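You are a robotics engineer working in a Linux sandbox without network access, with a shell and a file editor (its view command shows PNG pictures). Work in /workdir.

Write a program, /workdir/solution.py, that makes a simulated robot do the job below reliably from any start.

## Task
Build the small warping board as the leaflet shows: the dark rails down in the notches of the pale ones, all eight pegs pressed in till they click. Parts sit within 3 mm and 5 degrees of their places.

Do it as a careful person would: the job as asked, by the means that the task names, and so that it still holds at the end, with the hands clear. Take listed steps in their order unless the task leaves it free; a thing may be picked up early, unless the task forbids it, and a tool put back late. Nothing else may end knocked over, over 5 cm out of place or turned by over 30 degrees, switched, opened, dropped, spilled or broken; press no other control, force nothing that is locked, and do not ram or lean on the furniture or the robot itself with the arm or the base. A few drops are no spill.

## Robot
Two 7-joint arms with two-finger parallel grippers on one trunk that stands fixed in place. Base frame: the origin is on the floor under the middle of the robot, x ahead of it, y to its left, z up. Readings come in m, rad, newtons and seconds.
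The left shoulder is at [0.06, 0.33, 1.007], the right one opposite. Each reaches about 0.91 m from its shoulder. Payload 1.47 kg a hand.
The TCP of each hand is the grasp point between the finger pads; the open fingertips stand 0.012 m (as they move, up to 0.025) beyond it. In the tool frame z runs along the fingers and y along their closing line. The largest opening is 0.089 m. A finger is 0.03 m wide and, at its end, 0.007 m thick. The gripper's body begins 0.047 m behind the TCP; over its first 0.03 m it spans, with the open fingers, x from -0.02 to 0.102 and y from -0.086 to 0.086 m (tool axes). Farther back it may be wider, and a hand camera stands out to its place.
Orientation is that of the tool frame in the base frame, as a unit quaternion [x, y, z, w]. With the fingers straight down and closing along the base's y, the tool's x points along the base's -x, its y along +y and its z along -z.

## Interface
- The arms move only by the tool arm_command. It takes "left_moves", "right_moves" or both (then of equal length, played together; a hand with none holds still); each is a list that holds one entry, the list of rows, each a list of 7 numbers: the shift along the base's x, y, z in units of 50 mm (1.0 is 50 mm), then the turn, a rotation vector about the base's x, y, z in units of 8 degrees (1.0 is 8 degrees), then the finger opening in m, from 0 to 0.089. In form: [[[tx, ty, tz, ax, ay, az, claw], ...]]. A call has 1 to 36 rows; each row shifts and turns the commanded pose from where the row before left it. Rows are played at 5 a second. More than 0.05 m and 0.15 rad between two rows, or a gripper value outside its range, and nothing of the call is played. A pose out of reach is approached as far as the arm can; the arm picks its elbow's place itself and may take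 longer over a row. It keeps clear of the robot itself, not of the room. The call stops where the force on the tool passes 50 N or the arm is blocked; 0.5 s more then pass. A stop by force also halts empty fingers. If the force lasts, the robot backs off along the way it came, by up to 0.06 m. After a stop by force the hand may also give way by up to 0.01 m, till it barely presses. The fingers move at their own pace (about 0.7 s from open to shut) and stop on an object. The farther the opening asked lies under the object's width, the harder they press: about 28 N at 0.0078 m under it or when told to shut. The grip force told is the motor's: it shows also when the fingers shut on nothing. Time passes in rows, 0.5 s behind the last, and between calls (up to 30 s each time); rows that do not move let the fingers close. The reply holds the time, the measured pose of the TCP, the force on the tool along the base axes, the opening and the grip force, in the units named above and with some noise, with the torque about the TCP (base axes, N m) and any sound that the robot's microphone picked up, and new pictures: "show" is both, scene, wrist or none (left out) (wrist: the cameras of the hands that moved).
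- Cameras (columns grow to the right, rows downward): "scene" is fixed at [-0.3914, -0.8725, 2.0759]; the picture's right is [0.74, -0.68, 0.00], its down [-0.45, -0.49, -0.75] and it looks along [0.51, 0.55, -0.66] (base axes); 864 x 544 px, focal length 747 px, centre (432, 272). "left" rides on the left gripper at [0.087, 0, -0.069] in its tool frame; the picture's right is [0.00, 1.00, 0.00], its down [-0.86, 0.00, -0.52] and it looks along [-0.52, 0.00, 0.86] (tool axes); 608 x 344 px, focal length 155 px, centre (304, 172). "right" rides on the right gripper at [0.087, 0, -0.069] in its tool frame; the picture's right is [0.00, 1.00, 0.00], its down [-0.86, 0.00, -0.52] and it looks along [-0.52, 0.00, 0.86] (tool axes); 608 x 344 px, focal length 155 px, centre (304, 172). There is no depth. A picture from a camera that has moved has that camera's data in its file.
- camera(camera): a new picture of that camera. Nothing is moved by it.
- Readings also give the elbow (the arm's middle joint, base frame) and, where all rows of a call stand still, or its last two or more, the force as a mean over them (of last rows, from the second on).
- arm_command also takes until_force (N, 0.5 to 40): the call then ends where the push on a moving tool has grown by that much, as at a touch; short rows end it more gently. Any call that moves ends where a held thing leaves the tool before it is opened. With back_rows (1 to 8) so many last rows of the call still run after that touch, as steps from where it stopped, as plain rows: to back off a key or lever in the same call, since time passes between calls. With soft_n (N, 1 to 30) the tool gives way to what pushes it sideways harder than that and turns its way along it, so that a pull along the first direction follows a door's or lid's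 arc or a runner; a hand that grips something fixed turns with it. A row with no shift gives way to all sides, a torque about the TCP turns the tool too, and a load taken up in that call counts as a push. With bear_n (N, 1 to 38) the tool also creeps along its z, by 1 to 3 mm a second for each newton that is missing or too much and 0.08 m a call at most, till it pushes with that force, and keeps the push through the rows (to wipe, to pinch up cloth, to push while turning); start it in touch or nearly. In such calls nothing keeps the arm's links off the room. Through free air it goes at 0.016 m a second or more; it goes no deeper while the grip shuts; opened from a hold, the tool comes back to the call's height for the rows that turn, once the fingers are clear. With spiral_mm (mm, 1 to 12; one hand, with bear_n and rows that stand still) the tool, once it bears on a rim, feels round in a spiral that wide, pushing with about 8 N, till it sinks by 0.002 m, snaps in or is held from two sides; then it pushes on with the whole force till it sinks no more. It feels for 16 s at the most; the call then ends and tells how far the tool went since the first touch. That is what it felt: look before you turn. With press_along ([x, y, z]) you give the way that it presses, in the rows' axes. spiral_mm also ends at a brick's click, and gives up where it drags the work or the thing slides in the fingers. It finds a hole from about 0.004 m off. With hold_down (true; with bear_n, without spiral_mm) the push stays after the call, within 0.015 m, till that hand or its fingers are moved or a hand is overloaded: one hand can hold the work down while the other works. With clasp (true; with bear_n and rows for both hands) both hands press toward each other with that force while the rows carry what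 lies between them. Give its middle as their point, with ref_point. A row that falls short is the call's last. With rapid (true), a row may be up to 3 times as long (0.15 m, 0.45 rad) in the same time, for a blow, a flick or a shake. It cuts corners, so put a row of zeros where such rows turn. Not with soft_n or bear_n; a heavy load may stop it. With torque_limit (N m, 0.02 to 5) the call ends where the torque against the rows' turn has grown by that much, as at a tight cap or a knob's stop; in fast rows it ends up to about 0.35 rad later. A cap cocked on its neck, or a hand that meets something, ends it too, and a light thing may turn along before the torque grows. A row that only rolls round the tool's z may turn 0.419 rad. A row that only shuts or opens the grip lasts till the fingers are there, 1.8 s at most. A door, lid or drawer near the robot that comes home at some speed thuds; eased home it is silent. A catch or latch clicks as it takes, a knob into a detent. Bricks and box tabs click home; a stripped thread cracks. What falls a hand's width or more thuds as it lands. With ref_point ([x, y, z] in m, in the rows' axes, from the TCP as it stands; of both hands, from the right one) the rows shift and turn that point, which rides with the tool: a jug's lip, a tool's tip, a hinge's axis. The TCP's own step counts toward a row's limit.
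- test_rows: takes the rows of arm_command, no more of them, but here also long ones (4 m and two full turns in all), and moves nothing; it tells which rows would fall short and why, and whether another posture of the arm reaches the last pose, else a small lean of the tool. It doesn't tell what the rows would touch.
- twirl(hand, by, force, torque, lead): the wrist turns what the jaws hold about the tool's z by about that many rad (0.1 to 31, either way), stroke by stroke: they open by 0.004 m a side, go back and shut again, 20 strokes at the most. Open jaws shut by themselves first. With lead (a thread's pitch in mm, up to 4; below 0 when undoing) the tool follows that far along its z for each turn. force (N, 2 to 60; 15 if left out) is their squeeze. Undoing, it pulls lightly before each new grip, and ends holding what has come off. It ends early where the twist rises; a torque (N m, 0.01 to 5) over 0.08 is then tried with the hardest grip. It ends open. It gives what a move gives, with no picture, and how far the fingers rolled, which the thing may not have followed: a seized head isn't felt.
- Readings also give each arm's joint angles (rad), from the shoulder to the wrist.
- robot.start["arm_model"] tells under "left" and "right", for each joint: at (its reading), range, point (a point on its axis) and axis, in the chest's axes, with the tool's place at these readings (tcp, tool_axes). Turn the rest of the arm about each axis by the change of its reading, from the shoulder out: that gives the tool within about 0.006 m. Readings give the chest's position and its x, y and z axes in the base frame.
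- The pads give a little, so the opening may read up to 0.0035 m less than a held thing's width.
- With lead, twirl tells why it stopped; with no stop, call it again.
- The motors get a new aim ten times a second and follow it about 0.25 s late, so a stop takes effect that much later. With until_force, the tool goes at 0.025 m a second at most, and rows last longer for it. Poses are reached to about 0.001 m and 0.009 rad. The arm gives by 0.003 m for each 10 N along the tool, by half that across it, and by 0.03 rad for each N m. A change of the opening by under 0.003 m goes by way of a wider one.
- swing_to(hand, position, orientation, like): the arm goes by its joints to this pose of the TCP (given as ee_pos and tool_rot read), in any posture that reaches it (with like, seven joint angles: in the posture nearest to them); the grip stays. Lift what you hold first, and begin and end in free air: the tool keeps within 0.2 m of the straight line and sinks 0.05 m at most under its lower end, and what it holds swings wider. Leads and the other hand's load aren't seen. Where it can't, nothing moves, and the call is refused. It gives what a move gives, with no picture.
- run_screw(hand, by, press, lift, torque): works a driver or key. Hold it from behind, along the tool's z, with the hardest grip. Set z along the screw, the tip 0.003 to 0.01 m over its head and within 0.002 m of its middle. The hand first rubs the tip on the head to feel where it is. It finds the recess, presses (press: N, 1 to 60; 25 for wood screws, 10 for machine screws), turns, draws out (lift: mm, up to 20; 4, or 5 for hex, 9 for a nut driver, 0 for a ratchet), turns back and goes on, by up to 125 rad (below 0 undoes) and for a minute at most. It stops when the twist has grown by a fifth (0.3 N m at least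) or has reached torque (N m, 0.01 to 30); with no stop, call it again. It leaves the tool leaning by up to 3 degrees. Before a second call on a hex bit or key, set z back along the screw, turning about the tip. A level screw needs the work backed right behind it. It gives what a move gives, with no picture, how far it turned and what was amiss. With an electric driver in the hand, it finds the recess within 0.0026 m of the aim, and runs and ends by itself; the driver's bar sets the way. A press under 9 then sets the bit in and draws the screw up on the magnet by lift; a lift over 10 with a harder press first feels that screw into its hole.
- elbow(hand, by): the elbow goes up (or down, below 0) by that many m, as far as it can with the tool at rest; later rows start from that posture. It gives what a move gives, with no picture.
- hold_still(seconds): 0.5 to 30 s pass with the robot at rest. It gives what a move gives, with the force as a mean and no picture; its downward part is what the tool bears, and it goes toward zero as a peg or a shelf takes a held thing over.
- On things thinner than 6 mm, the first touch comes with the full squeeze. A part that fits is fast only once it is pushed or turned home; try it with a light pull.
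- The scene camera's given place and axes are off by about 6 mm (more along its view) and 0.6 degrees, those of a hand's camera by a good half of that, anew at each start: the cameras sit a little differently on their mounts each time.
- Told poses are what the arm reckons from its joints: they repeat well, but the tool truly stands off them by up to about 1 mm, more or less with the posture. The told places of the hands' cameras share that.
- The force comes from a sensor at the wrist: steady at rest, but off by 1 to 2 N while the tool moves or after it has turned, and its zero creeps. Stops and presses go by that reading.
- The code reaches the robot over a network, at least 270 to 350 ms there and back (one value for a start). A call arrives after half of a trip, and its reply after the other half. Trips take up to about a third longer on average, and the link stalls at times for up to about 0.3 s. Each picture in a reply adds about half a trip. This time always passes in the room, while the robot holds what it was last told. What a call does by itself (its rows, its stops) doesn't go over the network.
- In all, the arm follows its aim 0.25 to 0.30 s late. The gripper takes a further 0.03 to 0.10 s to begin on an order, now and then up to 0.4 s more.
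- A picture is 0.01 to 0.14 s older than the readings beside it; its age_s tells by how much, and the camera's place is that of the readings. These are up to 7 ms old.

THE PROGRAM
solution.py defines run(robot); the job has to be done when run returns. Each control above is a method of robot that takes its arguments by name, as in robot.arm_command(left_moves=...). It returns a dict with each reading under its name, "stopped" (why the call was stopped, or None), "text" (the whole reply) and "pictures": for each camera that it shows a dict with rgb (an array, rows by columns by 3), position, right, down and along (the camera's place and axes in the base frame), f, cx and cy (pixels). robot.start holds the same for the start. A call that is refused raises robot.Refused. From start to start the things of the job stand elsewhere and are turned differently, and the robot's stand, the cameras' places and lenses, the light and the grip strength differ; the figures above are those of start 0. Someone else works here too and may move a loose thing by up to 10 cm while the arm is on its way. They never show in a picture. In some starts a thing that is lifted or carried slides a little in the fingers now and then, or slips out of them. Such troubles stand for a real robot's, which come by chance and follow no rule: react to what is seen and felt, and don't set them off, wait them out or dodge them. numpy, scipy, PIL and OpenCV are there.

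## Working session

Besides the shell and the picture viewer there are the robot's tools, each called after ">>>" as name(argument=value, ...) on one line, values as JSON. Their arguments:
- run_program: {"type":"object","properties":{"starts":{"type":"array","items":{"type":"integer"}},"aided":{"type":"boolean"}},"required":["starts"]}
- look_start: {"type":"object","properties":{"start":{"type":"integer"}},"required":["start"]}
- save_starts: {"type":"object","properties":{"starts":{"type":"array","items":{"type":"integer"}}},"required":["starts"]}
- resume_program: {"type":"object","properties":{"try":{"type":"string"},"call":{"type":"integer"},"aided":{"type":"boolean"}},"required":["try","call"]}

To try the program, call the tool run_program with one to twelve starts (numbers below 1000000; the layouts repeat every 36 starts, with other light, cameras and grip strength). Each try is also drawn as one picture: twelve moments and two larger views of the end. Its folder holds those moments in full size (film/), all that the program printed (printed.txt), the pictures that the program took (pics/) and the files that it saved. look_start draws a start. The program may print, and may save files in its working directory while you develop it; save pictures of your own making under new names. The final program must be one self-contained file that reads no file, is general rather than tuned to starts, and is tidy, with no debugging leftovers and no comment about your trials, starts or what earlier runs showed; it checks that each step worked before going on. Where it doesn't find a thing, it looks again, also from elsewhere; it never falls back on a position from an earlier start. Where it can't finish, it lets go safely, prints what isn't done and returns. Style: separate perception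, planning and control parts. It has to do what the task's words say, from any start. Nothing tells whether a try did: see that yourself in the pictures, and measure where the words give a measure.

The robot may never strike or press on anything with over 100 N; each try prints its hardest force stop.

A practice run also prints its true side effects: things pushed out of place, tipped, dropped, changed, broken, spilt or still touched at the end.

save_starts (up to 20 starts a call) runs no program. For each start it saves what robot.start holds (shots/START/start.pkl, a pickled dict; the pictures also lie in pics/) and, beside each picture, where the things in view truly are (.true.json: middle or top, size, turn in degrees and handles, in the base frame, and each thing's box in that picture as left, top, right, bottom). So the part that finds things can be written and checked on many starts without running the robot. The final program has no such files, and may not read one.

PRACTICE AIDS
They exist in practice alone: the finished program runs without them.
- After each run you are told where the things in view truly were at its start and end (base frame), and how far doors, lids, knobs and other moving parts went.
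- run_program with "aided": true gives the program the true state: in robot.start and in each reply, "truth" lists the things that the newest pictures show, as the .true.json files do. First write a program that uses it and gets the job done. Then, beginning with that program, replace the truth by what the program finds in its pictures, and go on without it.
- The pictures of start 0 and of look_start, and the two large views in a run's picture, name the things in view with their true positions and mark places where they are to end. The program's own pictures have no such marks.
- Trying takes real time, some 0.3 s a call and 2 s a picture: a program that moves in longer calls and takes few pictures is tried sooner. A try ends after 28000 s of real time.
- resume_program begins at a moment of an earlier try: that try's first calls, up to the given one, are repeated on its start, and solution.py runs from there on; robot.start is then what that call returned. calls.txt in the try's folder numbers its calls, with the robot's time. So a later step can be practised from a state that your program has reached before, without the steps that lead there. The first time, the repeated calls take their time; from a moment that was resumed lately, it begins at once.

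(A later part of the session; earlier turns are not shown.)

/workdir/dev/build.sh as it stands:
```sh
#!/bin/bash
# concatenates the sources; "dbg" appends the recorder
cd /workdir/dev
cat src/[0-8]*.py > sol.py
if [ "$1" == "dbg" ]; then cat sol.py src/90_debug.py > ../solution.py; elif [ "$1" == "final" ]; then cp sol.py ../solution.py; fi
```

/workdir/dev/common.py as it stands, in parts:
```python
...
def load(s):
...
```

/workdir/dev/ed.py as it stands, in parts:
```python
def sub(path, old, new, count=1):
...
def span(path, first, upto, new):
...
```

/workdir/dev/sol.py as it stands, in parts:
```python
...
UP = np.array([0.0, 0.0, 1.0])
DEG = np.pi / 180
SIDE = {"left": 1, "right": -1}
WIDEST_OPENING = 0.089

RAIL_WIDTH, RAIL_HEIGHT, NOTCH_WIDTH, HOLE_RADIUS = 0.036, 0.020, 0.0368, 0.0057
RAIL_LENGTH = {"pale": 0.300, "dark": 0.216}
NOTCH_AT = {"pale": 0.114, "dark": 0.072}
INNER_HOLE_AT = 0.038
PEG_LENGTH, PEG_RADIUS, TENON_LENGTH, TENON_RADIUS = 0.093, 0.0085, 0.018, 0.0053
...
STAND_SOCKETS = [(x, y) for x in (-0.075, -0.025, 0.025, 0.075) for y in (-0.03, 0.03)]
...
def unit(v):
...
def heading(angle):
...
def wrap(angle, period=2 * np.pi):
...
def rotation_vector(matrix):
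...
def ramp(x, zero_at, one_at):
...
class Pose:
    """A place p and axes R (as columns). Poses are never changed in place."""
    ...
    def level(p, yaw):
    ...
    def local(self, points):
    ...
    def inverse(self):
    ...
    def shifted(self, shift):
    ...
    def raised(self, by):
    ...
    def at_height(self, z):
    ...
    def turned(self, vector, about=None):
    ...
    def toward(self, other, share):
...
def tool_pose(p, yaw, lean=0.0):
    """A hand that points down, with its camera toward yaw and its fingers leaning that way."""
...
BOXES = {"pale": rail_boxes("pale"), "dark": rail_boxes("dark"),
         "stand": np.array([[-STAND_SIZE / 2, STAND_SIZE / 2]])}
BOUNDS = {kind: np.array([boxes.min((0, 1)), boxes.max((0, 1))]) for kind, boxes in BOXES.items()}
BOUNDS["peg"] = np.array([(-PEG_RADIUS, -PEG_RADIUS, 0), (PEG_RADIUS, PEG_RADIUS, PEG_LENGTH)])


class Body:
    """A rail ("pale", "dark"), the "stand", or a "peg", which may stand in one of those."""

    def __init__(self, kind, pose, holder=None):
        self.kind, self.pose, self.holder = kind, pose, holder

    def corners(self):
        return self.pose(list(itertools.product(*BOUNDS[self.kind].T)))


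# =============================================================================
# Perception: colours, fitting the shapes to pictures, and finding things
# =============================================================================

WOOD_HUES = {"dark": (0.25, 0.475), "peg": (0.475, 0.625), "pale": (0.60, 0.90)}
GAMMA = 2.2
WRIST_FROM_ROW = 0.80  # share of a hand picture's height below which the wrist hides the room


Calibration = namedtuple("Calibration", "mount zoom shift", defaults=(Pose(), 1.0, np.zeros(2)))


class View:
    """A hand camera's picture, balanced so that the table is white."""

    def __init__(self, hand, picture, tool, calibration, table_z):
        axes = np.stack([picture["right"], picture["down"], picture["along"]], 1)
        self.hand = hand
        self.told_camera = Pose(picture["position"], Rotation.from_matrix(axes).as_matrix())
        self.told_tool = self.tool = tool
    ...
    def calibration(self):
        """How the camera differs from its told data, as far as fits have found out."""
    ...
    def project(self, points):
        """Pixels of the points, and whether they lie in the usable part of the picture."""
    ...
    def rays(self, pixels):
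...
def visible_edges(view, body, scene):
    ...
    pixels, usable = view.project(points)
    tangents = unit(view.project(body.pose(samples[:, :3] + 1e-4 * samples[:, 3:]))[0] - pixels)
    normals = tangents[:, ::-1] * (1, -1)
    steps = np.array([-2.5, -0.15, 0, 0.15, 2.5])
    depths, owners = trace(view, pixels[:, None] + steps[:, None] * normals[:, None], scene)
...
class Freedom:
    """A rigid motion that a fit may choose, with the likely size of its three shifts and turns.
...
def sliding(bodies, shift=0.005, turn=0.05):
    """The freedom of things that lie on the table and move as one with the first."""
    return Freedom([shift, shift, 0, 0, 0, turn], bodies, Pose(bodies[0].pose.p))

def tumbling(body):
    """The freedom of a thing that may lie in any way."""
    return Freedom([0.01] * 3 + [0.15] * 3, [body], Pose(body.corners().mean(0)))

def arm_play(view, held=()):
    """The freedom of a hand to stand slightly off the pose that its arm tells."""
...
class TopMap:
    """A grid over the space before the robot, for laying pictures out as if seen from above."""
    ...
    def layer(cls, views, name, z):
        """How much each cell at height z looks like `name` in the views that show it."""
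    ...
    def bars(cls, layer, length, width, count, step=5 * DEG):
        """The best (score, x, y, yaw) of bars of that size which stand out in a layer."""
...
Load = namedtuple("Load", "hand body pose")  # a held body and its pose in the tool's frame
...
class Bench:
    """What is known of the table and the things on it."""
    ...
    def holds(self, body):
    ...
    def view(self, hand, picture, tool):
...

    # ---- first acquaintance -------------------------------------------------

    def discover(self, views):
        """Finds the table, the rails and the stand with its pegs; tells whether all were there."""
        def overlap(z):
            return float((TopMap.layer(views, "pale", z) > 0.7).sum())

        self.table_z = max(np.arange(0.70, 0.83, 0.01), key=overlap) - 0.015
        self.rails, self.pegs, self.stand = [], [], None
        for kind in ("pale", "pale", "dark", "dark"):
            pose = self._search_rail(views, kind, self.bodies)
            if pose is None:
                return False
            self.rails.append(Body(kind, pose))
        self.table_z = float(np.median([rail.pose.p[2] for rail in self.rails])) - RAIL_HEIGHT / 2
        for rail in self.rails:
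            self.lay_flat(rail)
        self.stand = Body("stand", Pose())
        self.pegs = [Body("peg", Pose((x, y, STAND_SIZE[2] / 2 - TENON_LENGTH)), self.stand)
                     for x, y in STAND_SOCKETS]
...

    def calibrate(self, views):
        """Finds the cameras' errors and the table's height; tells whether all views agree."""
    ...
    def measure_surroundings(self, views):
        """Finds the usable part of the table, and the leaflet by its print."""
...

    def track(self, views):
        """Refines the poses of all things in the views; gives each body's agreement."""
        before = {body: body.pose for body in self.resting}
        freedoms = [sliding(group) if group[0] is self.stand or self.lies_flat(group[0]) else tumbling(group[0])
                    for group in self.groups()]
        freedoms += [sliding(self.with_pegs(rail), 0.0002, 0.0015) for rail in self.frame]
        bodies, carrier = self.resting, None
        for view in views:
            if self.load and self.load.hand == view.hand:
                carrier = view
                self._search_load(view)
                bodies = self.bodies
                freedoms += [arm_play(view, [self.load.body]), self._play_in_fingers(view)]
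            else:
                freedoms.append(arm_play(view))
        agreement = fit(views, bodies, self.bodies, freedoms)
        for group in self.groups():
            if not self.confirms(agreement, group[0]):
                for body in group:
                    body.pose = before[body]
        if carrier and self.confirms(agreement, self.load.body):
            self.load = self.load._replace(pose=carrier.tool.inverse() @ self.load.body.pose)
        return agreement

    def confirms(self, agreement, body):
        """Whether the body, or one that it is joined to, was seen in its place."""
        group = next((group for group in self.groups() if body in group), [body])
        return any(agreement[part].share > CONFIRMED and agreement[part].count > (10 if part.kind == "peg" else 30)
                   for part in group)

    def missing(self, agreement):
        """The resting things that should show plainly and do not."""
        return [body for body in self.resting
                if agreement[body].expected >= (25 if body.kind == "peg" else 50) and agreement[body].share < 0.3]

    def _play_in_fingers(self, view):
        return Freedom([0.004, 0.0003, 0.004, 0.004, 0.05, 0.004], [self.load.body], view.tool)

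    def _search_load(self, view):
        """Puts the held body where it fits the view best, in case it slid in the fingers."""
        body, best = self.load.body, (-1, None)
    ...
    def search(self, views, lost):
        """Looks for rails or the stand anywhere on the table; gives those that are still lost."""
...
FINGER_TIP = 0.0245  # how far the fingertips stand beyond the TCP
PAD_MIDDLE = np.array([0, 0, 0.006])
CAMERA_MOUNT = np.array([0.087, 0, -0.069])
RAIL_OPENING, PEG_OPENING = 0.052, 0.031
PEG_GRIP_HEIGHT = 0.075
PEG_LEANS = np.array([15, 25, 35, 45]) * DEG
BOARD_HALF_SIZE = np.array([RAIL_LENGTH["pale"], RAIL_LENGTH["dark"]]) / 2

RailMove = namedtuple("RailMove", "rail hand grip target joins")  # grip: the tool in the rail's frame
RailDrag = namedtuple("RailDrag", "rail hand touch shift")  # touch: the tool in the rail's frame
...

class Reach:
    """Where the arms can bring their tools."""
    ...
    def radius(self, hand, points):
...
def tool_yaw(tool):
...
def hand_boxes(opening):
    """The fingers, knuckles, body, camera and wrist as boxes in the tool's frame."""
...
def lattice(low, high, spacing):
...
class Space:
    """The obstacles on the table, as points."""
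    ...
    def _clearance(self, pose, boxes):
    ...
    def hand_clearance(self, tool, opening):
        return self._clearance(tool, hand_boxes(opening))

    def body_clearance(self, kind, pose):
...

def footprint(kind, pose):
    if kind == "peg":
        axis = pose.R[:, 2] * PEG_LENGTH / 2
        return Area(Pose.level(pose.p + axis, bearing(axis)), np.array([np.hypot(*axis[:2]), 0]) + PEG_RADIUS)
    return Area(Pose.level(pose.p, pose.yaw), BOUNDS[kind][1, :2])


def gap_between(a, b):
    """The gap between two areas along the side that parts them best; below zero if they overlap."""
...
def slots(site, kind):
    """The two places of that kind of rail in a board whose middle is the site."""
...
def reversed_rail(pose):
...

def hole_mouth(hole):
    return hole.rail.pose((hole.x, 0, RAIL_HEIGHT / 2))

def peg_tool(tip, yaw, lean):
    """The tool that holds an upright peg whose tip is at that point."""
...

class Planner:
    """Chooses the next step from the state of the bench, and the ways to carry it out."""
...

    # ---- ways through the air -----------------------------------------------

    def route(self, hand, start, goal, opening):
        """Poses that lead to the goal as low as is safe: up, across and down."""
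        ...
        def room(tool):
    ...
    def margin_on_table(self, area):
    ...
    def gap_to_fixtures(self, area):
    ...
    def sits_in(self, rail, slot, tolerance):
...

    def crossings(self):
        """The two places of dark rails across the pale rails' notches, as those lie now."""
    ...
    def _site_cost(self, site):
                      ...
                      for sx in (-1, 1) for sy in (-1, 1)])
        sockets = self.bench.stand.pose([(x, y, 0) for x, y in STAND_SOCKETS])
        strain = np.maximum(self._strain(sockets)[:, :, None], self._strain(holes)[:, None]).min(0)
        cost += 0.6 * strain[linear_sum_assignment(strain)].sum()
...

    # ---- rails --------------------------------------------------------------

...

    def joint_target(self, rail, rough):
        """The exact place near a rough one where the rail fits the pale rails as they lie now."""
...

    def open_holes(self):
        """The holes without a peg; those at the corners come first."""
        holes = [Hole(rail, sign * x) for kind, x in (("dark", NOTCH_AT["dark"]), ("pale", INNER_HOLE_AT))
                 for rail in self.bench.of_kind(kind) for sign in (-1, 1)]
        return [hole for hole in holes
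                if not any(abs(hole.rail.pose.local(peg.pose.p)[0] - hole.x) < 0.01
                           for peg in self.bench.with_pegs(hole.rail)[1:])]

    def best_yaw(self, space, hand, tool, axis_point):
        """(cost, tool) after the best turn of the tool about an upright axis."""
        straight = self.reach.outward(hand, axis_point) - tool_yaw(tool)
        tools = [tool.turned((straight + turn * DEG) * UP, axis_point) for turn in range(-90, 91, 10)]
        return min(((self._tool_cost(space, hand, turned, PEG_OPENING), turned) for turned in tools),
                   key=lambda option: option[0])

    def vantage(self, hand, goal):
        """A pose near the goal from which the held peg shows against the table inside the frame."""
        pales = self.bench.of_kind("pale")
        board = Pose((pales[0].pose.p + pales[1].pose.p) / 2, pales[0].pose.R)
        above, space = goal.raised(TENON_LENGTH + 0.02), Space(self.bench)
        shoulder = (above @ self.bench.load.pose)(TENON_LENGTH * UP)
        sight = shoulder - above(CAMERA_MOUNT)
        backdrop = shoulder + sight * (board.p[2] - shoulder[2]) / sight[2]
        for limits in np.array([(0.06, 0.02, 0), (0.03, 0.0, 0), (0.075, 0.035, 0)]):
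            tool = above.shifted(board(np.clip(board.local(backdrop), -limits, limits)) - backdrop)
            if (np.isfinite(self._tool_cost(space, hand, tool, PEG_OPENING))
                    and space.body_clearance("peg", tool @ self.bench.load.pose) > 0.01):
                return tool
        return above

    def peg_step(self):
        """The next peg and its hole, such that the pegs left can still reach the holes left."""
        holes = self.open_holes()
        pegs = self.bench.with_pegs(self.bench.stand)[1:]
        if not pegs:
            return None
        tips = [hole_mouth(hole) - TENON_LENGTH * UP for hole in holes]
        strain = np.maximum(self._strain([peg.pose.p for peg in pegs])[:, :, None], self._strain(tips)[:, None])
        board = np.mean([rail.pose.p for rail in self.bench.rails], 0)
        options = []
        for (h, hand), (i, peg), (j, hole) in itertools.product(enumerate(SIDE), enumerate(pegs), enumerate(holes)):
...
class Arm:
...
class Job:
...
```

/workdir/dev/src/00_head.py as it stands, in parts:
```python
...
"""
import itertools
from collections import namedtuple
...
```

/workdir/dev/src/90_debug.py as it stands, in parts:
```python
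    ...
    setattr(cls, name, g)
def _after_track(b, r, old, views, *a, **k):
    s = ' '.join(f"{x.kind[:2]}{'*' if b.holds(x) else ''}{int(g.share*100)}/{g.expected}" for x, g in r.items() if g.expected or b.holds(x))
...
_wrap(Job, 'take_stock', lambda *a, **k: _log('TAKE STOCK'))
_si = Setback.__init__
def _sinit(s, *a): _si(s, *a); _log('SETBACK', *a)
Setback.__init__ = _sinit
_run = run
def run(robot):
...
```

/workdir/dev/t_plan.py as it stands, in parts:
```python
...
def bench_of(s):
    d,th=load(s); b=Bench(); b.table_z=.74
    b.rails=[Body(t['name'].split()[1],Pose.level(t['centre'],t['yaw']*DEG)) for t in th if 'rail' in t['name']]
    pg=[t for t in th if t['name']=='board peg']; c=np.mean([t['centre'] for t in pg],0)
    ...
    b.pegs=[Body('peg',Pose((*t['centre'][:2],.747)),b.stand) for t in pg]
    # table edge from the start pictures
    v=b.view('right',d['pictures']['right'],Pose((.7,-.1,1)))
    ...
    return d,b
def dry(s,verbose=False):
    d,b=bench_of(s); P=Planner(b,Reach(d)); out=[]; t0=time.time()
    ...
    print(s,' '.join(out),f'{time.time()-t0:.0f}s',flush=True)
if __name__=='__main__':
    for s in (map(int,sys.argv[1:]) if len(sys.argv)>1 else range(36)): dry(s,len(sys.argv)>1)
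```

View /workdir/dev/a.png

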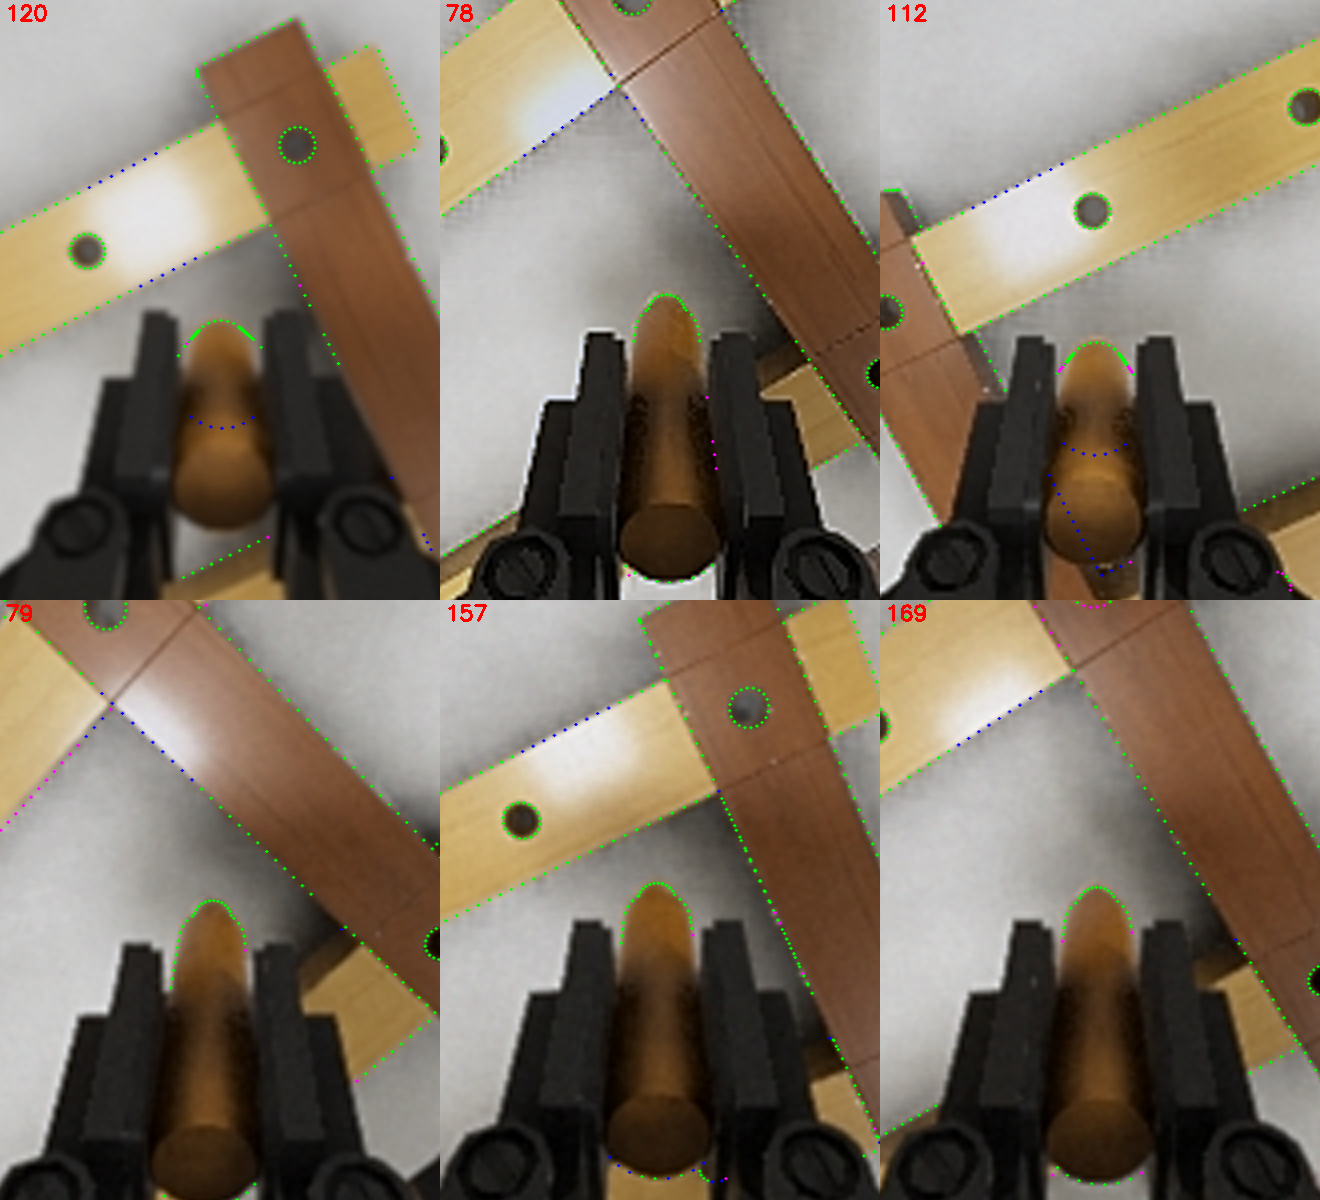

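```bash
cd /workdir/dev; grep -B3 "does not reach" ../runs/010_start7/log.txt | cut -c1-200; grep -B5 -A2 "slipped" ../runs/010_start6/log.txt | cut -c1-220; grep -h "SETBACK" ../runs/009_*/log.txt ../runs/010_*/log.txt | grep "not where"
cat > /tmp/a.py <<'EOF'
import sys; sys.path.insert(0,'/workdir/dev')
import pickle,numpy as np
from sol import *
np.set_printoptions(precision=2,suppress=True,linewidth=200)
rec=pickle.load(open('/workdir/runs/010_start7/rec.pkl','rb'))
import re
n=int(re.search(r'\[(\d+) [\d.]+\] SETBACK the right arm does',open('/workdir/runs/010_start7/log.txt').read()).group(1))
for i in range(n-2,n+1):
    r=rec[i][2]; print(i,np.array(r['right_ee_pos']),np.array(r['right_elbow']),np.array(r['right_joint angles']),np.array(r['left_ee_pos']))
print(rec[n][2]['text'][:900])
for s in (0,1,2,3,4,6,7,8):
    rec=pickle.load(open(f'/workdir/runs/010_start{s}/rec.pkl','rb')); b=Bench()
    V=[b.view(h,rec[i][2]['pictures'][h],Pose(rec[i][2][h+'_ee_pos'],Rotation.from_quat(rec[i][2][h+'_tool_rot']).as_matrix())) for i,h in((3,'left'),(4,'right'))]
    o=[]
    for z in np.arange(.70,.83,.01):
        L=np.array([[TopMap.layer([v],k,z) for k in('pale','dark')] for v in V])[:,:,TopMap.X[:,0]>.53]
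        o.append(L.min(0).sum()/L.max(0).sum())
    print(s,np.array(o))
EOF
python /tmp/a.py
```

```text
[143 420.2]   push off [0.5 1.  2.3] z 775.0 F [-0.6 -0.1  2. ]
[144 421.7]   feel False off [0.7 1.9 3.5] F [-1.5 -0.4  3.1]
[146 424.6] EXTRA {'right hand out of reach, approached as far as the arm can': 'row 2 (row 2: the arm would meet the other arm; short by 0.015 m and 0.0 rad)'}
[147 426.4] SETBACK the right arm does not reach its goal
[49 139.7] rail_step 0.0s RailMove(dark[ 676.1 -477.5  749.9]y173.4 right [ 0.   0.  16.5]y-180l0 [649.2  13.8 749.9]y180.0 True)
[50 143.1]   track 0.3s pa95/40 pa96/118 da97/121 da97/170 play [ 0. -0. -0.]
[50 143.1]   pales: shear 1.28 spacing 0.39 -1.15
[52 147.4]   feel False off [ 0.2 -0.1  0.1] F [ 0.1  0.1 -0.1]
[54 152.4] STOPPED stopped in row 9 (right hand): the held thing left the tool; the commanded pose is now the measured one
[54 152.4] SETBACK a part slipped out of the right hand
[54 152.4] TAKE STOCK
[58 159.2] Traceback (most recent call last):
--
    arm.move(*way, pace=STEADY if self.bench.load else FAST, rest=3, show="wrist")
    ~~~~~~~~^^^^^^^^^^^^^^^^^^^^^^^^^^^^^^^^^^^^^^^^^^^^^^^^^^^^^^^^^^^^^^^^^^^^^^
  File "solution.py", line 1278, in move
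    stopped = self._play(rows + self._rest(rest - 1), show)
  File "solution.py", line 1271, in _play
    raise Setback(f"a part slipped out of the {self.hand} hand")
<run_path>.Setback: a part slipped out of the right hand

During handling of the above exception, another exception occurred:
[159 355.3] SETBACK a dark part is not where it was expected
[134 309.1] SETBACK a dark part is not where it was expected
[68 222.3] SETBACK a pale part is not where it was expected
145 [0.63 0.21 0.77] [ 0.27 -0.12  1.04] [ 0.69  1.31  0.44  0.71 -1.03  0.97  1.3 ] [0.49 0.3  1.05]
146 [0.63 0.21 0.83] [ 0.27 -0.13  1.06] [ 0.69  1.22  0.45  0.72 -0.99  1.04  1.26] [0.49 0.3  1.05]
147 [0.63 0.22 0.84] [ 0.27 -0.13  1.07] [ 0.69  1.2   0.45  0.72 -0.98  1.06  1.25] [0.49 0.3  1.05]
time: 426.4
left_ee_pos: [0.4894, 0.3007, 1.0477]
left_tool_rot: [0.964, -0.001, 0.267, -0.001]
left_force: [-1.2, -1.1, -1.8]
left_mean force: [-1.2, -1.31, -1.72]
left_moment: [0.16, -0.31, 0.09]
left_finger_gap: 0.0516
left_finger_force: 0.1
left_joint angles: [-1.962, 0.901, 2.304, 2.44, -1.014, 1.031, 0.805]
left_elbow: [0.0171, 0.537, 1.2168]
right_ee_pos: [0.6342, 0.2152, 0.8378]
right_tool_rot: [0.963, -0.013, 0.268, 0.008]
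right_force: [0.2, 0.1, 0.2]
right_mean force: [-0.12, -0.1, 0.01]
right_moment: [-0.01, 0.05, -0.01]
right_finger_gap: 0.0519
right_finger_force: 0.0
right_joint angles: [0.695, 1.204, 0.454, 0.721, -0.981, 1.056, 1.246]
right_elbow: [0.268, -0.1259, 1.0679]
right joints allow a turn about the tool's z of: [0.0, -0.873]
chest position: [-0.0001, -0.0, 1.0071]
chest axes: [[1.0, 0.0, 0.0], [0.0, 1.0, 0.0], [0.0, 0.0, 1.0]]
0 [0.12 0.13 0.15 0.21 0.3  0.39 0.42 0.33 0.21 0.14 0.12 0.09 0.07]
1 [0.2  0.21 0.25 0.33 0.42 0.44 0.36 0.24 0.18 0.18 0.16 0.12 0.07]
2 [0.17 0.17 0.19 0.24 0.32 0.41 0.44 0.37 0.24 0.15 0.13 0.12 0.12]
3 [0.26 0.29 0.32 0.35 0.37 0.37 0.35 0.31 0.27 0.22 0.18 0.14 0.11]
4 [0.27 0.3  0.35 0.39 0.43 0.45 0.46 0.42 0.37 0.32 0.26 0.19 0.15]
6 [0.14 0.16 0.22 0.32 0.41 0.42 0.35 0.26 0.18 0.16 0.15 0.14 0.1 ]
7 [0.14 0.16 0.18 0.21 0.29 0.38 0.44 0.36 0.24 0.14 0.12 0.09 0.07]
8 [0.19 0.22 0.26 0.29 0.33 0.36 0.41 0.41 0.36 0.33 0.29 0.24 0.2 ]
```

```bash
cd /workdir/dev; python - <<'EOF'
from ed import *
# ---------------- geometry
span('G','class Body:',None,'''class Body:
    """A rail ("pale", "dark"), the "stand", or a "peg", which may stand in one of those."""

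    def __init__(self, kind, pose, holder=None):
        self.kind, self.pose, self.holder = kind, pose, holder

    def corners(self):
        return self.pose(list(itertools.product(*BOUNDS[self.kind].T)))

    @property
    def bar(self):
        return self.pose @ BAR[self.kind]


def lying_pose(kind, point, yaw, support_z):
    """The pose of a body that lies level on a support, with its middle over the point."""
    return Pose.level((*point[:2], support_z + BAR_SIZE[kind][2] / 2), yaw) @ BAR[kind].inverse()


class Hole(namedtuple("Hole", "holder x y")):
    """A place for a peg in a rail or in the stand."""

    @property
    def seat(self):
        """Where the tip of a peg is when it is home."""
        return self.holder.pose((self.x, self.y, BOUNDS[self.holder.kind][1, 2] - TENON_LENGTH))


''')
sub('G','''(PEG_RADIUS, PEG_RADIUS, PEG_LENGTH)])
''','''(PEG_RADIUS, PEG_RADIUS, PEG_LENGTH)])

# Every body seen as a lying bar: a frame at its middle, with x along it (toward a peg's tip) and z up.
BAR = {kind: Pose() for kind in BOXES}
BAR["peg"] = Pose(PEG_LENGTH / 2 * UP, [[0, 0, 1], [0, 1, 0], [-1, 0, 0]])
BAR_SIZE = {kind: np.abs(np.ptp(BOUNDS[kind], axis=0) @ BAR[kind].R) for kind in BAR}
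''')
# ---------------- vision
sub('V','''    tangents = unit(view.project(body.pose(samples[:, :3] + 1e-4 * samples[:, 3:]))[0] - pixels)
''','''    tangents = unit(view.project(body.pose(samples[:, :3] + 1e-4 * samples[:, 3:]))[0] - pixels)
    usable &= np.abs((view.rays(pixels) @ body.pose.R * samples[:, 3:]).sum(1)) < 0.96
''')
sub('V','''    return Freedom([shift, shift, 0, 0, 0, turn], bodies, Pose(bodies[0].pose.p))''','''    return Freedom([shift, shift, 0, 0, 0, turn], bodies, Pose(bodies[0].bar.p))''')
sub('V','''    return Freedom([0.01] * 3 + [0.15] * 3, [body], Pose(body.corners().mean(0)))''','''    return Freedom([0.01, 0.01, 0.005, 0.05 * (body.kind != "peg"), 0.08, 0.15], [body], body.bar)''')
# ---------------- bench
span('B','Load = ','    # ---- first acq','''Load = namedtuple("Load", "hand body pose origin")  # pose: in the tool's frame; origin: the body as it lay
Area = namedtuple("Area", "pose half_size")  # a rectangle on the table
CONFIRMED = 0.5  # share of a body's edges that have to agree with a picture
PAD_MIDDLE = np.array([0, 0, 0.006])


class Bench:
    """What is known of the table and the things on it."""

    def __init__(self):
        self.calibration = {hand: Calibration() for hand in SIDE}
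        self.table_z = 0.75
        self.table_limits = None
        self.leaflet = None
        self.rails = [Body(kind, Pose()) for kind in ("pale", "pale", "dark", "dark")]
        self.stand = Body("stand", Pose())
        self.sockets = [Hole(self.stand, x, y) for x, y in STAND_SOCKETS]
        self.holes = [Hole(rail, sign * (NOTCH_AT["dark"] if rail.kind == "dark" else INNER_HOLE_AT), 0)
                      for rail in reversed(self.rails) for sign in (-1, 1)]
        self.pegs = [Body("peg", Pose(socket.seat), self.stand) for socket in self.sockets]
        self.frame = []  # the rails that are joined to each other
        self.fastened = []  # the pegs that have clicked
        self.lost = []  # the things whose places are not known
        self.load = None

    @property
    def bodies(self):
        return [body for body in self.rails + [self.stand] + self.pegs if body not in self.lost]

    @property
    def resting(self):
        return [body for body in self.bodies if not (self.load and self.load.body is body)]

    @property
    def rail_z(self):
        return self.table_z + RAIL_HEIGHT / 2

    def of_kind(self, kind):
        return [rail for rail in self.rails if rail.kind == kind]

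    def with_pegs(self, body):
        return [body] + [peg for peg in self.pegs if peg.holder is body]

    def peg_in(self, hole):
        return next((peg for peg in self.with_pegs(hole.holder)[1:]
                     if np.linalg.norm(peg.pose.p - hole.seat) < 0.015), None)

    def group_of(self, body):
        """The things that move together with the body; the first one bears the others."""
        root = body.holder or body
        return [part for member in (self.frame if root in self.frame else [root]) for part in self.with_pegs(member)]

    def groups(self, bodies):
        return [group for body in bodies if (group := self.group_of(body))[0] is body]

    def lies_flat(self, body):
        """Whether the body lies level on the table itself."""
        height = body.bar.p[2] - BAR_SIZE[body.kind][2] / 2 - self.table_z
        return body.bar.R[2, 2] > 1 - 1e-9 and abs(height) < 1e-6

    def lose(self, body):
        self.lost += [part for part in self.group_of(body) if part not in self.lost]

    def relocate(self, body, pose):
        motion = pose @ body.pose.inverse()
        for part in self.group_of(body):
            part.pose = motion @ part.pose

    def level_off(self, body, tolerance):
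        """Takes a body to lie flat on the table if both its ends are that near to doing so."""
        length, _, height = BAR_SIZE[body.kind]
        ends = body.bar([(-length / 3, 0, 0), (length / 3, 0, 0)])
        if ends[:, 2].max() < self.table_z + height / 2 + tolerance:
            self.relocate(body, lying_pose(body.kind, body.bar.p, body.bar.yaw, self.table_z))

    def view(self, hand, picture, tool):
        return View(hand, picture, tool, self.calibration[hand], self.table_z)

''')
span('B','    def discover(','    def calibrate(','''    def discover(self, views):
        """Finds the table, the rails and the stand with its pegs; tells whether all were there."""
        def overlap(z):
            layers = np.array([[TopMap.layer([view], kind, z) for kind in RAIL_LENGTH] for view in views])
            layers = layers[:, :, TopMap.X[:, 0] > views[0].camera.p[0]]
            return layers.min(0).sum() / max(layers.max(0).sum(), 1)

        self.table_z = max(np.arange(0.70, 0.83, 0.005), key=overlap) - 0.013
        self.lost = self.rails + self.with_pegs(self.stand)
        if not all(self.search(views, rail) for rail in self.rails):
            return False
        self.table_z = float(np.median([rail.pose.p[2] for rail in self.rails])) - RAIL_HEIGHT / 2
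        for rail in self.rails:
            self.level_off(rail, np.inf)
        return self.search(views, self.stand)

''')
span('B','    def track(',None,'''    def track(self, views):
        """Refines the poses of the things in the views; gives those seen, and those plainly not in place."""
        before = {body: body.pose for body in self.resting}
        groups = self.groups(self.resting)
        freedoms = [sliding(group) if self.lies_flat(group[0]) else tumbling(group[0]) for group in groups]
        play = 0.00005 if len(self.frame) == 4 else 0.0005
        freedoms += [sliding(self.with_pegs(rail), play, 10 * play) for rail in self.frame]
        carrier = next((view for view in views if self.load and self.load.hand == view.hand), None)
        freedoms += [arm_play(view, [self.load.body] if view is carrier else []) for view in views]
        if carrier:
            self._search_load(carrier)
            freedoms.append(self._play_in_fingers(carrier))
        agreement = fit(views, self.bodies, self.bodies, freedoms)
        agrees = {body: result.share > CONFIRMED and result.count > (10 if body.kind == "peg" else 30)
                  for body, result in agreement.items()}
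        seen = []
        for group in groups:
            distance = min(np.linalg.norm(body.bar.p - views[0].camera.p) for body in group)
            if any(agrees[body] for body in group) and (len(views) > 1 or distance < 0.3):
                self.level_off(group[0], 0.004)
                seen += group
            else:
                for body in group:
                    body.pose = before[body]
        if carrier and agrees[self.load.body]:
            self.load = self.load._replace(pose=carrier.tool.inverse() @ self.load.body.pose)
            seen.append(self.load.body)
        gone = [body for body in self.resting if body.holder is None and agreement[body].expected > 80
                and max(agreement[part].share for part in self.with_pegs(body)) < 0.25]
        return seen, gone

    def _grip_frame(self, view):
        """A frame on the held body's axis between the pads, with x along it and y along the closing line."""
        bar = self.load.body.bar
        across = unit(np.cross(bar.R[:, 0], view.tool.R[:, 1]))
        return Pose(bar(bar.local(view.tool(PAD_MIDDLE)) * (1, 0, 0)),
                    np.stack([bar.R[:, 0], np.cross(across, bar.R[:, 0]), across], 1))

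    def _play_in_fingers(self, view):
        across, tip = (0.0002, 0.015) if self.load.body.kind == "peg" else (0.003, 0.05)
        return Freedom([0.002, 0.0003, across, 0.003, tip, 0.003], [self.load.body], self._grip_frame(view))

    def _search_load(self, view):
        """Puts the held body where it fits the view best, in case it slid in the fingers."""
        body, best = self.load.body, (-np.inf, None)
        expected = body.pose = view.tool @ self.load.pose
        grip = self._grip_frame(view)
        sinks = [0] if body.kind == "peg" else [0, 1]
        for slide in sorted(itertools.product(range(-3, 4), sinks, range(-2, 3)), key=np.linalg.norm):
            body.pose = expected.turned(0.12 * slide[2] * grip.R[:, 1], grip.p)
            body.pose = body.pose.shifted(0.007 * slide[0] * grip.R[:, 0] - 0.006 * slide[1] * UP)
            result = fit([view], [body], self.bodies, [self._play_in_fingers(view)], (9, 4, 2))[body]
            score = result.count * result.share * (1 - 0.07 * np.linalg.norm(slide))
            if score > best[0]:
                best = (score, body.pose)
                if result.share > 0.65 and result.count > 10:
                    break
        body.pose = best[1]

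    # ---- finding things again -----------------------------------------------

    def search(self, views, body):
        """Looks all over the views for a lost body and what goes with it; tells whether it was found."""
        group, old = self.group_of(body), body.pose
        scene, best = self.bodies + group, (0, old, None)
        for guess, holder in self._guesses(views, body):
            self.relocate(body, guess)
            if holder:
                freedom = Freedom([0, 0, 0.002, 0.03, 0.03, 0], group, guess.raised(TENON_LENGTH / 2))
            else:
                fit(views, group, scene, [sliding(group, 0.02, 0.1)], (8, 4))
                freedom = sliding(group) if len(group) > 1 or body is self.stand else tumbling(body)
            results = fit(views, group, scene, [freedom]).values()
            count = sum(result.count for result in results)
            share = sum(r.share * r.expected for r in results) / max(sum(r.expected for r in results), 1)
            if share > CONFIRMED and count > (30 if body.kind == "peg" else 60) and count * share > best[0]:
                best = (count * share, body.pose, holder)
        self.relocate(body, best[1])
        body.holder = best[2]
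        if best[0]:
            self.lost = [part for part in self.lost if part not in group]
        return best[0] > 0

    def _guesses(self, views, body):
        """(pose, holder) wherever the colours suggest that the body may be."""
        kind, (length, width, height) = body.kind, BAR_SIZE[body.kind]
        guesses = []
        for support in self.table_z + np.array([0, 0.011, 0.022] if kind == "peg" else [0]):
            layer = TopMap.layer(views, kind, support + height * {"peg": 0.5, "stand": 1}.get(kind, 0.75))
            if kind == "stand":
                layer = np.minimum(layer + TopMap.layer(views, "peg", support + height), 1)
            for score, x, y, yaw in TopMap.bars(layer, length, width, 4):
                yaw = body.bar.yaw + wrap(yaw - body.bar.yaw, np.pi)
                if score > 0.25:
                    guesses += [(lying_pose(kind, (x, y), yaw + turn, support), None)
                                for turn in ([0, np.pi] if kind == "peg" else [0])]
        twins = [other.bar for other in self.resting if other.kind == kind and other.holder is None]
        guesses = [(pose, None) for pose, _ in guesses
                   if not any(np.abs(twin.local((pose @ BAR[kind])([(-0.04, 0, 0), (0.04, 0, 0)]))[:, :2]
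                                     / (length / 2 + 0.02, 0.012)).max() < 1 for twin in twins)]
        if kind == "peg":
            guesses += [(Pose(hole.seat), hole.holder) for hole in self.sockets + self.holes
                        if hole.holder not in self.lost and not self.peg_in(hole)]
        return guesses


''')
# ---------------- planner
sub('P','''PAD_MIDDLE = np.array([0, 0, 0.006])
''','')
sub('P','''RAIL_OPENING, PEG_OPENING = 0.052, 0.031
''','''OPENING = {"pale": 0.052, "dark": 0.052, "peg": 0.028}
''')
span('P','RailMove =','class Reach','''# The steps. Grip and touch are poses of the tool in the body's frame.
Carry = namedtuple("Carry", "body hand grip target joins")
Drag = namedtuple("Drag", "body hand touch shift")
Insert = namedtuple("Insert", "body hand grip hole")


''')
sub('P','''        return self._clearance(tool, hand_boxes(opening))
''','''        boxes = hand_boxes(opening)
        lowest = tool.p[2] + (boxes[-4:] * tool.R[2]).min(1).sum(1).min()
        return min(self._clearance(tool, boxes), lowest - self.table_z)
''')
span('P','def footprint(','def gap_between','''def footprint(kind, pose):
    bar = pose @ BAR[kind]
    size = BAR_SIZE[kind]
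    return Area(Pose.level(bar.p, bar.yaw), np.array([max(size[0] * np.hypot(*bar.R[:2, 0]), size[1]), size[1]]) / 2)


''')
span('P','def hole_mouth(','def peg_tool','')
span('P','class Planner:','    # ---- ways through','''def upright_tool(tool, in_hand, tip):
    """The tool pose nearest to the given one that holds a peg upright with its tip at that point."""
    axis = (tool @ in_hand).R[:, 2]
    tool = tool.turned(unit(np.cross(axis, UP)) * np.arccos(np.clip(axis[2], -1, 1)))
    return tool.shifted(tip - tool(in_hand.p))


def side_grips(kind):
    """(cost, tool in the body's frame) for the ways to hold a lying body by its sides."""
    leans, places = ((0, 25, 45, 52), (-0.018, -0.005, 0.01, -0.03)) if kind == "peg" else (
        (0, 15, 30, 42), np.arange(-3, 4) * 0.025)
    for lean, along, yaw in itertools.product(np.array(leans) * DEG, places, (0, np.pi)):
        lowest = FINGER_TIP * np.cos(lean) + 0.015 * np.sin(lean)
        tool = tool_pose((along - 0.007 * np.sin(lean) * np.cos(yaw), 0, lowest + 0.0018 - BAR_SIZE[kind][2] / 2),
                         yaw, lean)
        cost = 60 * abs(along - places[0]) + lean if kind == "peg" else (lean / (22 * DEG)) ** 2 + (along / 0.025) ** 2
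        yield cost, BAR[kind] @ tool


def cheapest(options):
    return min(options, key=lambda option: option[0], default=(np.inf, None))


class Planner:
    """Chooses the next step from the state of the bench, and the ways to carry it out."""

    def __init__(self, bench, reach):
        self.bench, self.reach = bench, reach
        self.troubles = []  # (hand, tool pose) where something went wrong

    def next_step(self):
        """The next step in the leaflet's order, or None if there is none."""
        return self.peg_step() if len(self.bench.frame) == 4 else self.rail_step()

''')
span('P','    # ---- rails ---','    def joint_target','''    # ---- taking things and laying them down ---------------------------------

    def _can_reach(self, kind, pose):
        return any(self.reach.slack(hand, pose @ grip) > 0.008 for _, grip in side_grips(kind) for hand in SIDE
                   if abs(grip.p[0]) < (0.06 if kind == "pale" else 0.035))

    def _tool_cost(self, space, hand, tool, opening):
        slack = self.reach.slack(hand, tool)
        if slack < 0 or (free := space.hand_clearance(tool, opening)) < 0.002:
            return np.inf
        twist = wrap(tool_yaw(tool) - self.reach.outward(hand, tool.p))
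        troubles = sum(other == hand and np.linalg.norm((pose.p - tool.p)[:2]) < 0.04
                       and np.linalg.norm(pose.R - tool.R) < 0.3 for other, pose in self.troubles)
        return 2 * ramp(slack, 0.03, 0) + 4 * ramp(free, 0.010, 0) + 0.25 * twist ** 2 + troubles ** 2

    def best_yaw(self, space, hand, tool, axis_point):
        """(cost, tool) after the best turn of a tool that holds a peg about the peg's upright axis."""
        straight = self.reach.outward(hand, axis_point) - tool_yaw(tool)
        tools = [tool.turned((straight + turn * DEG) * UP, axis_point) for turn in range(-120, 121, 12)]
        return cheapest((self._tool_cost(space, hand, turned, OPENING["peg"]), turned) for turned in tools)

    def _pickups(self, body, pose, hands=SIDE):
        """(cost, hand, grip) for the ways to take the body if it were at that pose."""
        space = Space(self.bench, [body])
        if body.holder:
            options = [(cost + 2 * lean, hand, pose.inverse() @ tool) for hand in hands for lean in PEG_LEANS
                       for cost, tool in [self.best_yaw(space, hand, peg_tool(pose.p, 0, lean), pose.p)]]
        else:
            options = [(cost + self._tool_cost(space, hand, pose @ grip, OPENING[body.kind]), hand, grip)
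                       for cost, grip in side_grips(body.kind) for hand in hands]
        return [option for option in options if np.isfinite(option[0])]

    def _carry(self, body, pickups, place, joins, space):
        """(cost, step) that takes the body to the place in one grip."""
        targets = [place] if body.kind == "peg" else [place, reversed_rail(place)]
        return cheapest((cost + self._tool_cost(space, hand, target @ grip, OPENING[body.kind])
                         + 0.5 * abs(wrap((target @ BAR[body.kind]).yaw - body.bar.yaw)),
                         Carry(body, hand, grip, target, joins))
                        for cost, hand, grip in pickups for target in targets)

    def _park(self, body, site, toward, leads_on):
        """A step that lays the body on a free place beside the site, one for which leads_on(place) holds."""
        pickups = self._pickups(body, body.pose)
        if not pickups:
            return self._drag(body)
        others = [footprint(other.kind, other.pose) for other in self.bench.resting
                  if other is not body and other.holder is None] + [Area(site, BOARD_HALF_SIZE)]
        places = [Body(body.kind, lying_pose(body.kind, point, yaw, self.bench.table_z))
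                  for point in lattice(*self.bench.table_limits, 0.025)
                  for yaw in np.arange(12 if body.kind == "peg" else 6) * np.pi / 6]
        places.sort(key=lambda place: np.linalg.norm(place.bar.p - body.bar.p) + np.linalg.norm(place.bar.p - toward.p)
                    + 0.1 * abs(wrap(place.bar.yaw - toward.yaw, np.pi)) + 0.3 * self._strain([place.bar.p]).min())
        space = Space(self.bench, [body])
        for place in places:
            area = footprint(body.kind, place.pose)
            if (self.margin_on_table(area) > (0.05 if body.kind == "peg" else 0.01)
                    and self.gap_to_fixtures(area) > 0.02 and all(gap_between(area, other) > 0.02 for other in others)):
                cost, step = self._carry(body, pickups, place.pose, False, space)
                if np.isfinite(cost) and leads_on(place.pose):
                    return step
        return None

    def _drag(self, body):
        """A pull with the fingertips on a body that no hand can grip, to where one can."""
        space, (length, _, height) = Space(self.bench, [body]), BAR_SIZE[body.kind]
        touches = []
        for hand, along, turn, lean in itertools.product(
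                SIDE, (0, -0.02, 0.02, -0.055, 0.055, -0.088, 0.088), range(-90, 91, 15), (25, 45)):
            if abs(along) < length / 2:
                spot = body.bar((along, 0, height / 2))
                tool = tool_pose(spot, self.reach.outward(hand, spot) + turn * DEG, lean * DEG)
                tool = tool.shifted(-tool.R @ (-0.014, 0, FINGER_TIP))
                touches.append((self._tool_cost(space, hand, tool.raised(0.003), 0) + (along / 0.04) ** 2, hand, tool))
        cost, hand, tool = cheapest(touches)
        options = []
        for stroke, angle in itertools.product([0.03] if body.kind == "peg" else [0.04, 0.08, 0.12], range(0, 360, 30)):
            shift = stroke * heading(angle * DEG)
            place = body.pose.shifted(shift)
            area = footprint(body.kind, place)
            if (np.isfinite(cost + self._tool_cost(space, hand, tool.shifted(shift).raised(0.003), 0))
                    and self.margin_on_table(area) > -0.001 and self.gap_to_fixtures(area) > 0.015):
                bumps = sum(space.body_clearance(body.kind, body.pose.shifted(share * shift)) < 0.003
                            for share in (0.33, 0.67, 1))
                grip_cost = min(cheapest(self._pickups(body, place))[0], 30)
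                options.append((grip_cost + 10 * bumps + 20 * self.reach.radius(hand, place.p),
                                Drag(body, hand, body.pose.inverse() @ tool, shift)))
        return cheapest(options)[1]

    # ---- rails --------------------------------------------------------------

    def _park_rail(self, rail, site, slot):
        later = Space(self.bench, self.bench.rails)
        return self._park(rail, site, slot, lambda place: np.isfinite(
            self._carry(rail, self._pickups(rail, place), slot, False, later)[0]))

    def _fill(self, site, rails, places, joins):
        """The step that brings one of the rails to one of the places, or clears the way for it."""
        options = []
        for rail in rails:
            pickups, space = self._pickups(rail, rail.pose), Space(self.bench, [rail])
            for slot in places:
                in_way = [other for other in self.bench.rails if other is not rail
                          and (rail.kind, other.kind) != ("dark", "pale")
                          and gap_between(footprint(rail.kind, slot), footprint(other.kind, other.pose)) < 0.008]
                cost, step = self._carry(rail, pickups, slot, joins, space)
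                cost = min(cost, 50) + 100 * len(in_way) + 10 * np.linalg.norm(slot.p - rail.pose.p)
                options.append((cost, step if cost < 50 else None, rail, slot, in_way))
        for _, step, rail, slot, in_way in sorted(options, key=lambda option: option[0]):
            if in_way:
                rail = in_way[0]
                slot = min(slots(site, rail.kind), key=lambda place: np.linalg.norm(place.p - rail.pose.p))
            step = step or self._park_rail(rail, site, slot)
            if step:
                return step
        return None

    def rail_step(self):
        """The next step toward the frame; a rail that lies on top of others goes first."""
        joined, pales = self.joined_rails(), self.bench.of_kind("pale")
        site = self.board() if joined else self.choose_site()
        if site is None:
            return None
        rails = [rail for rail in pales if not joined
                 and not any(self.sits_in(rail, slot, 0.0015) for slot in slots(site, "pale"))]
        if rails:
            places = [slot for slot in slots(site, "pale") if not any(self.sits_in(rail, slot, 0.0015) for rail in pales)]
        else:
            rails = [rail for rail in self.bench.of_kind("dark") if rail not in joined]
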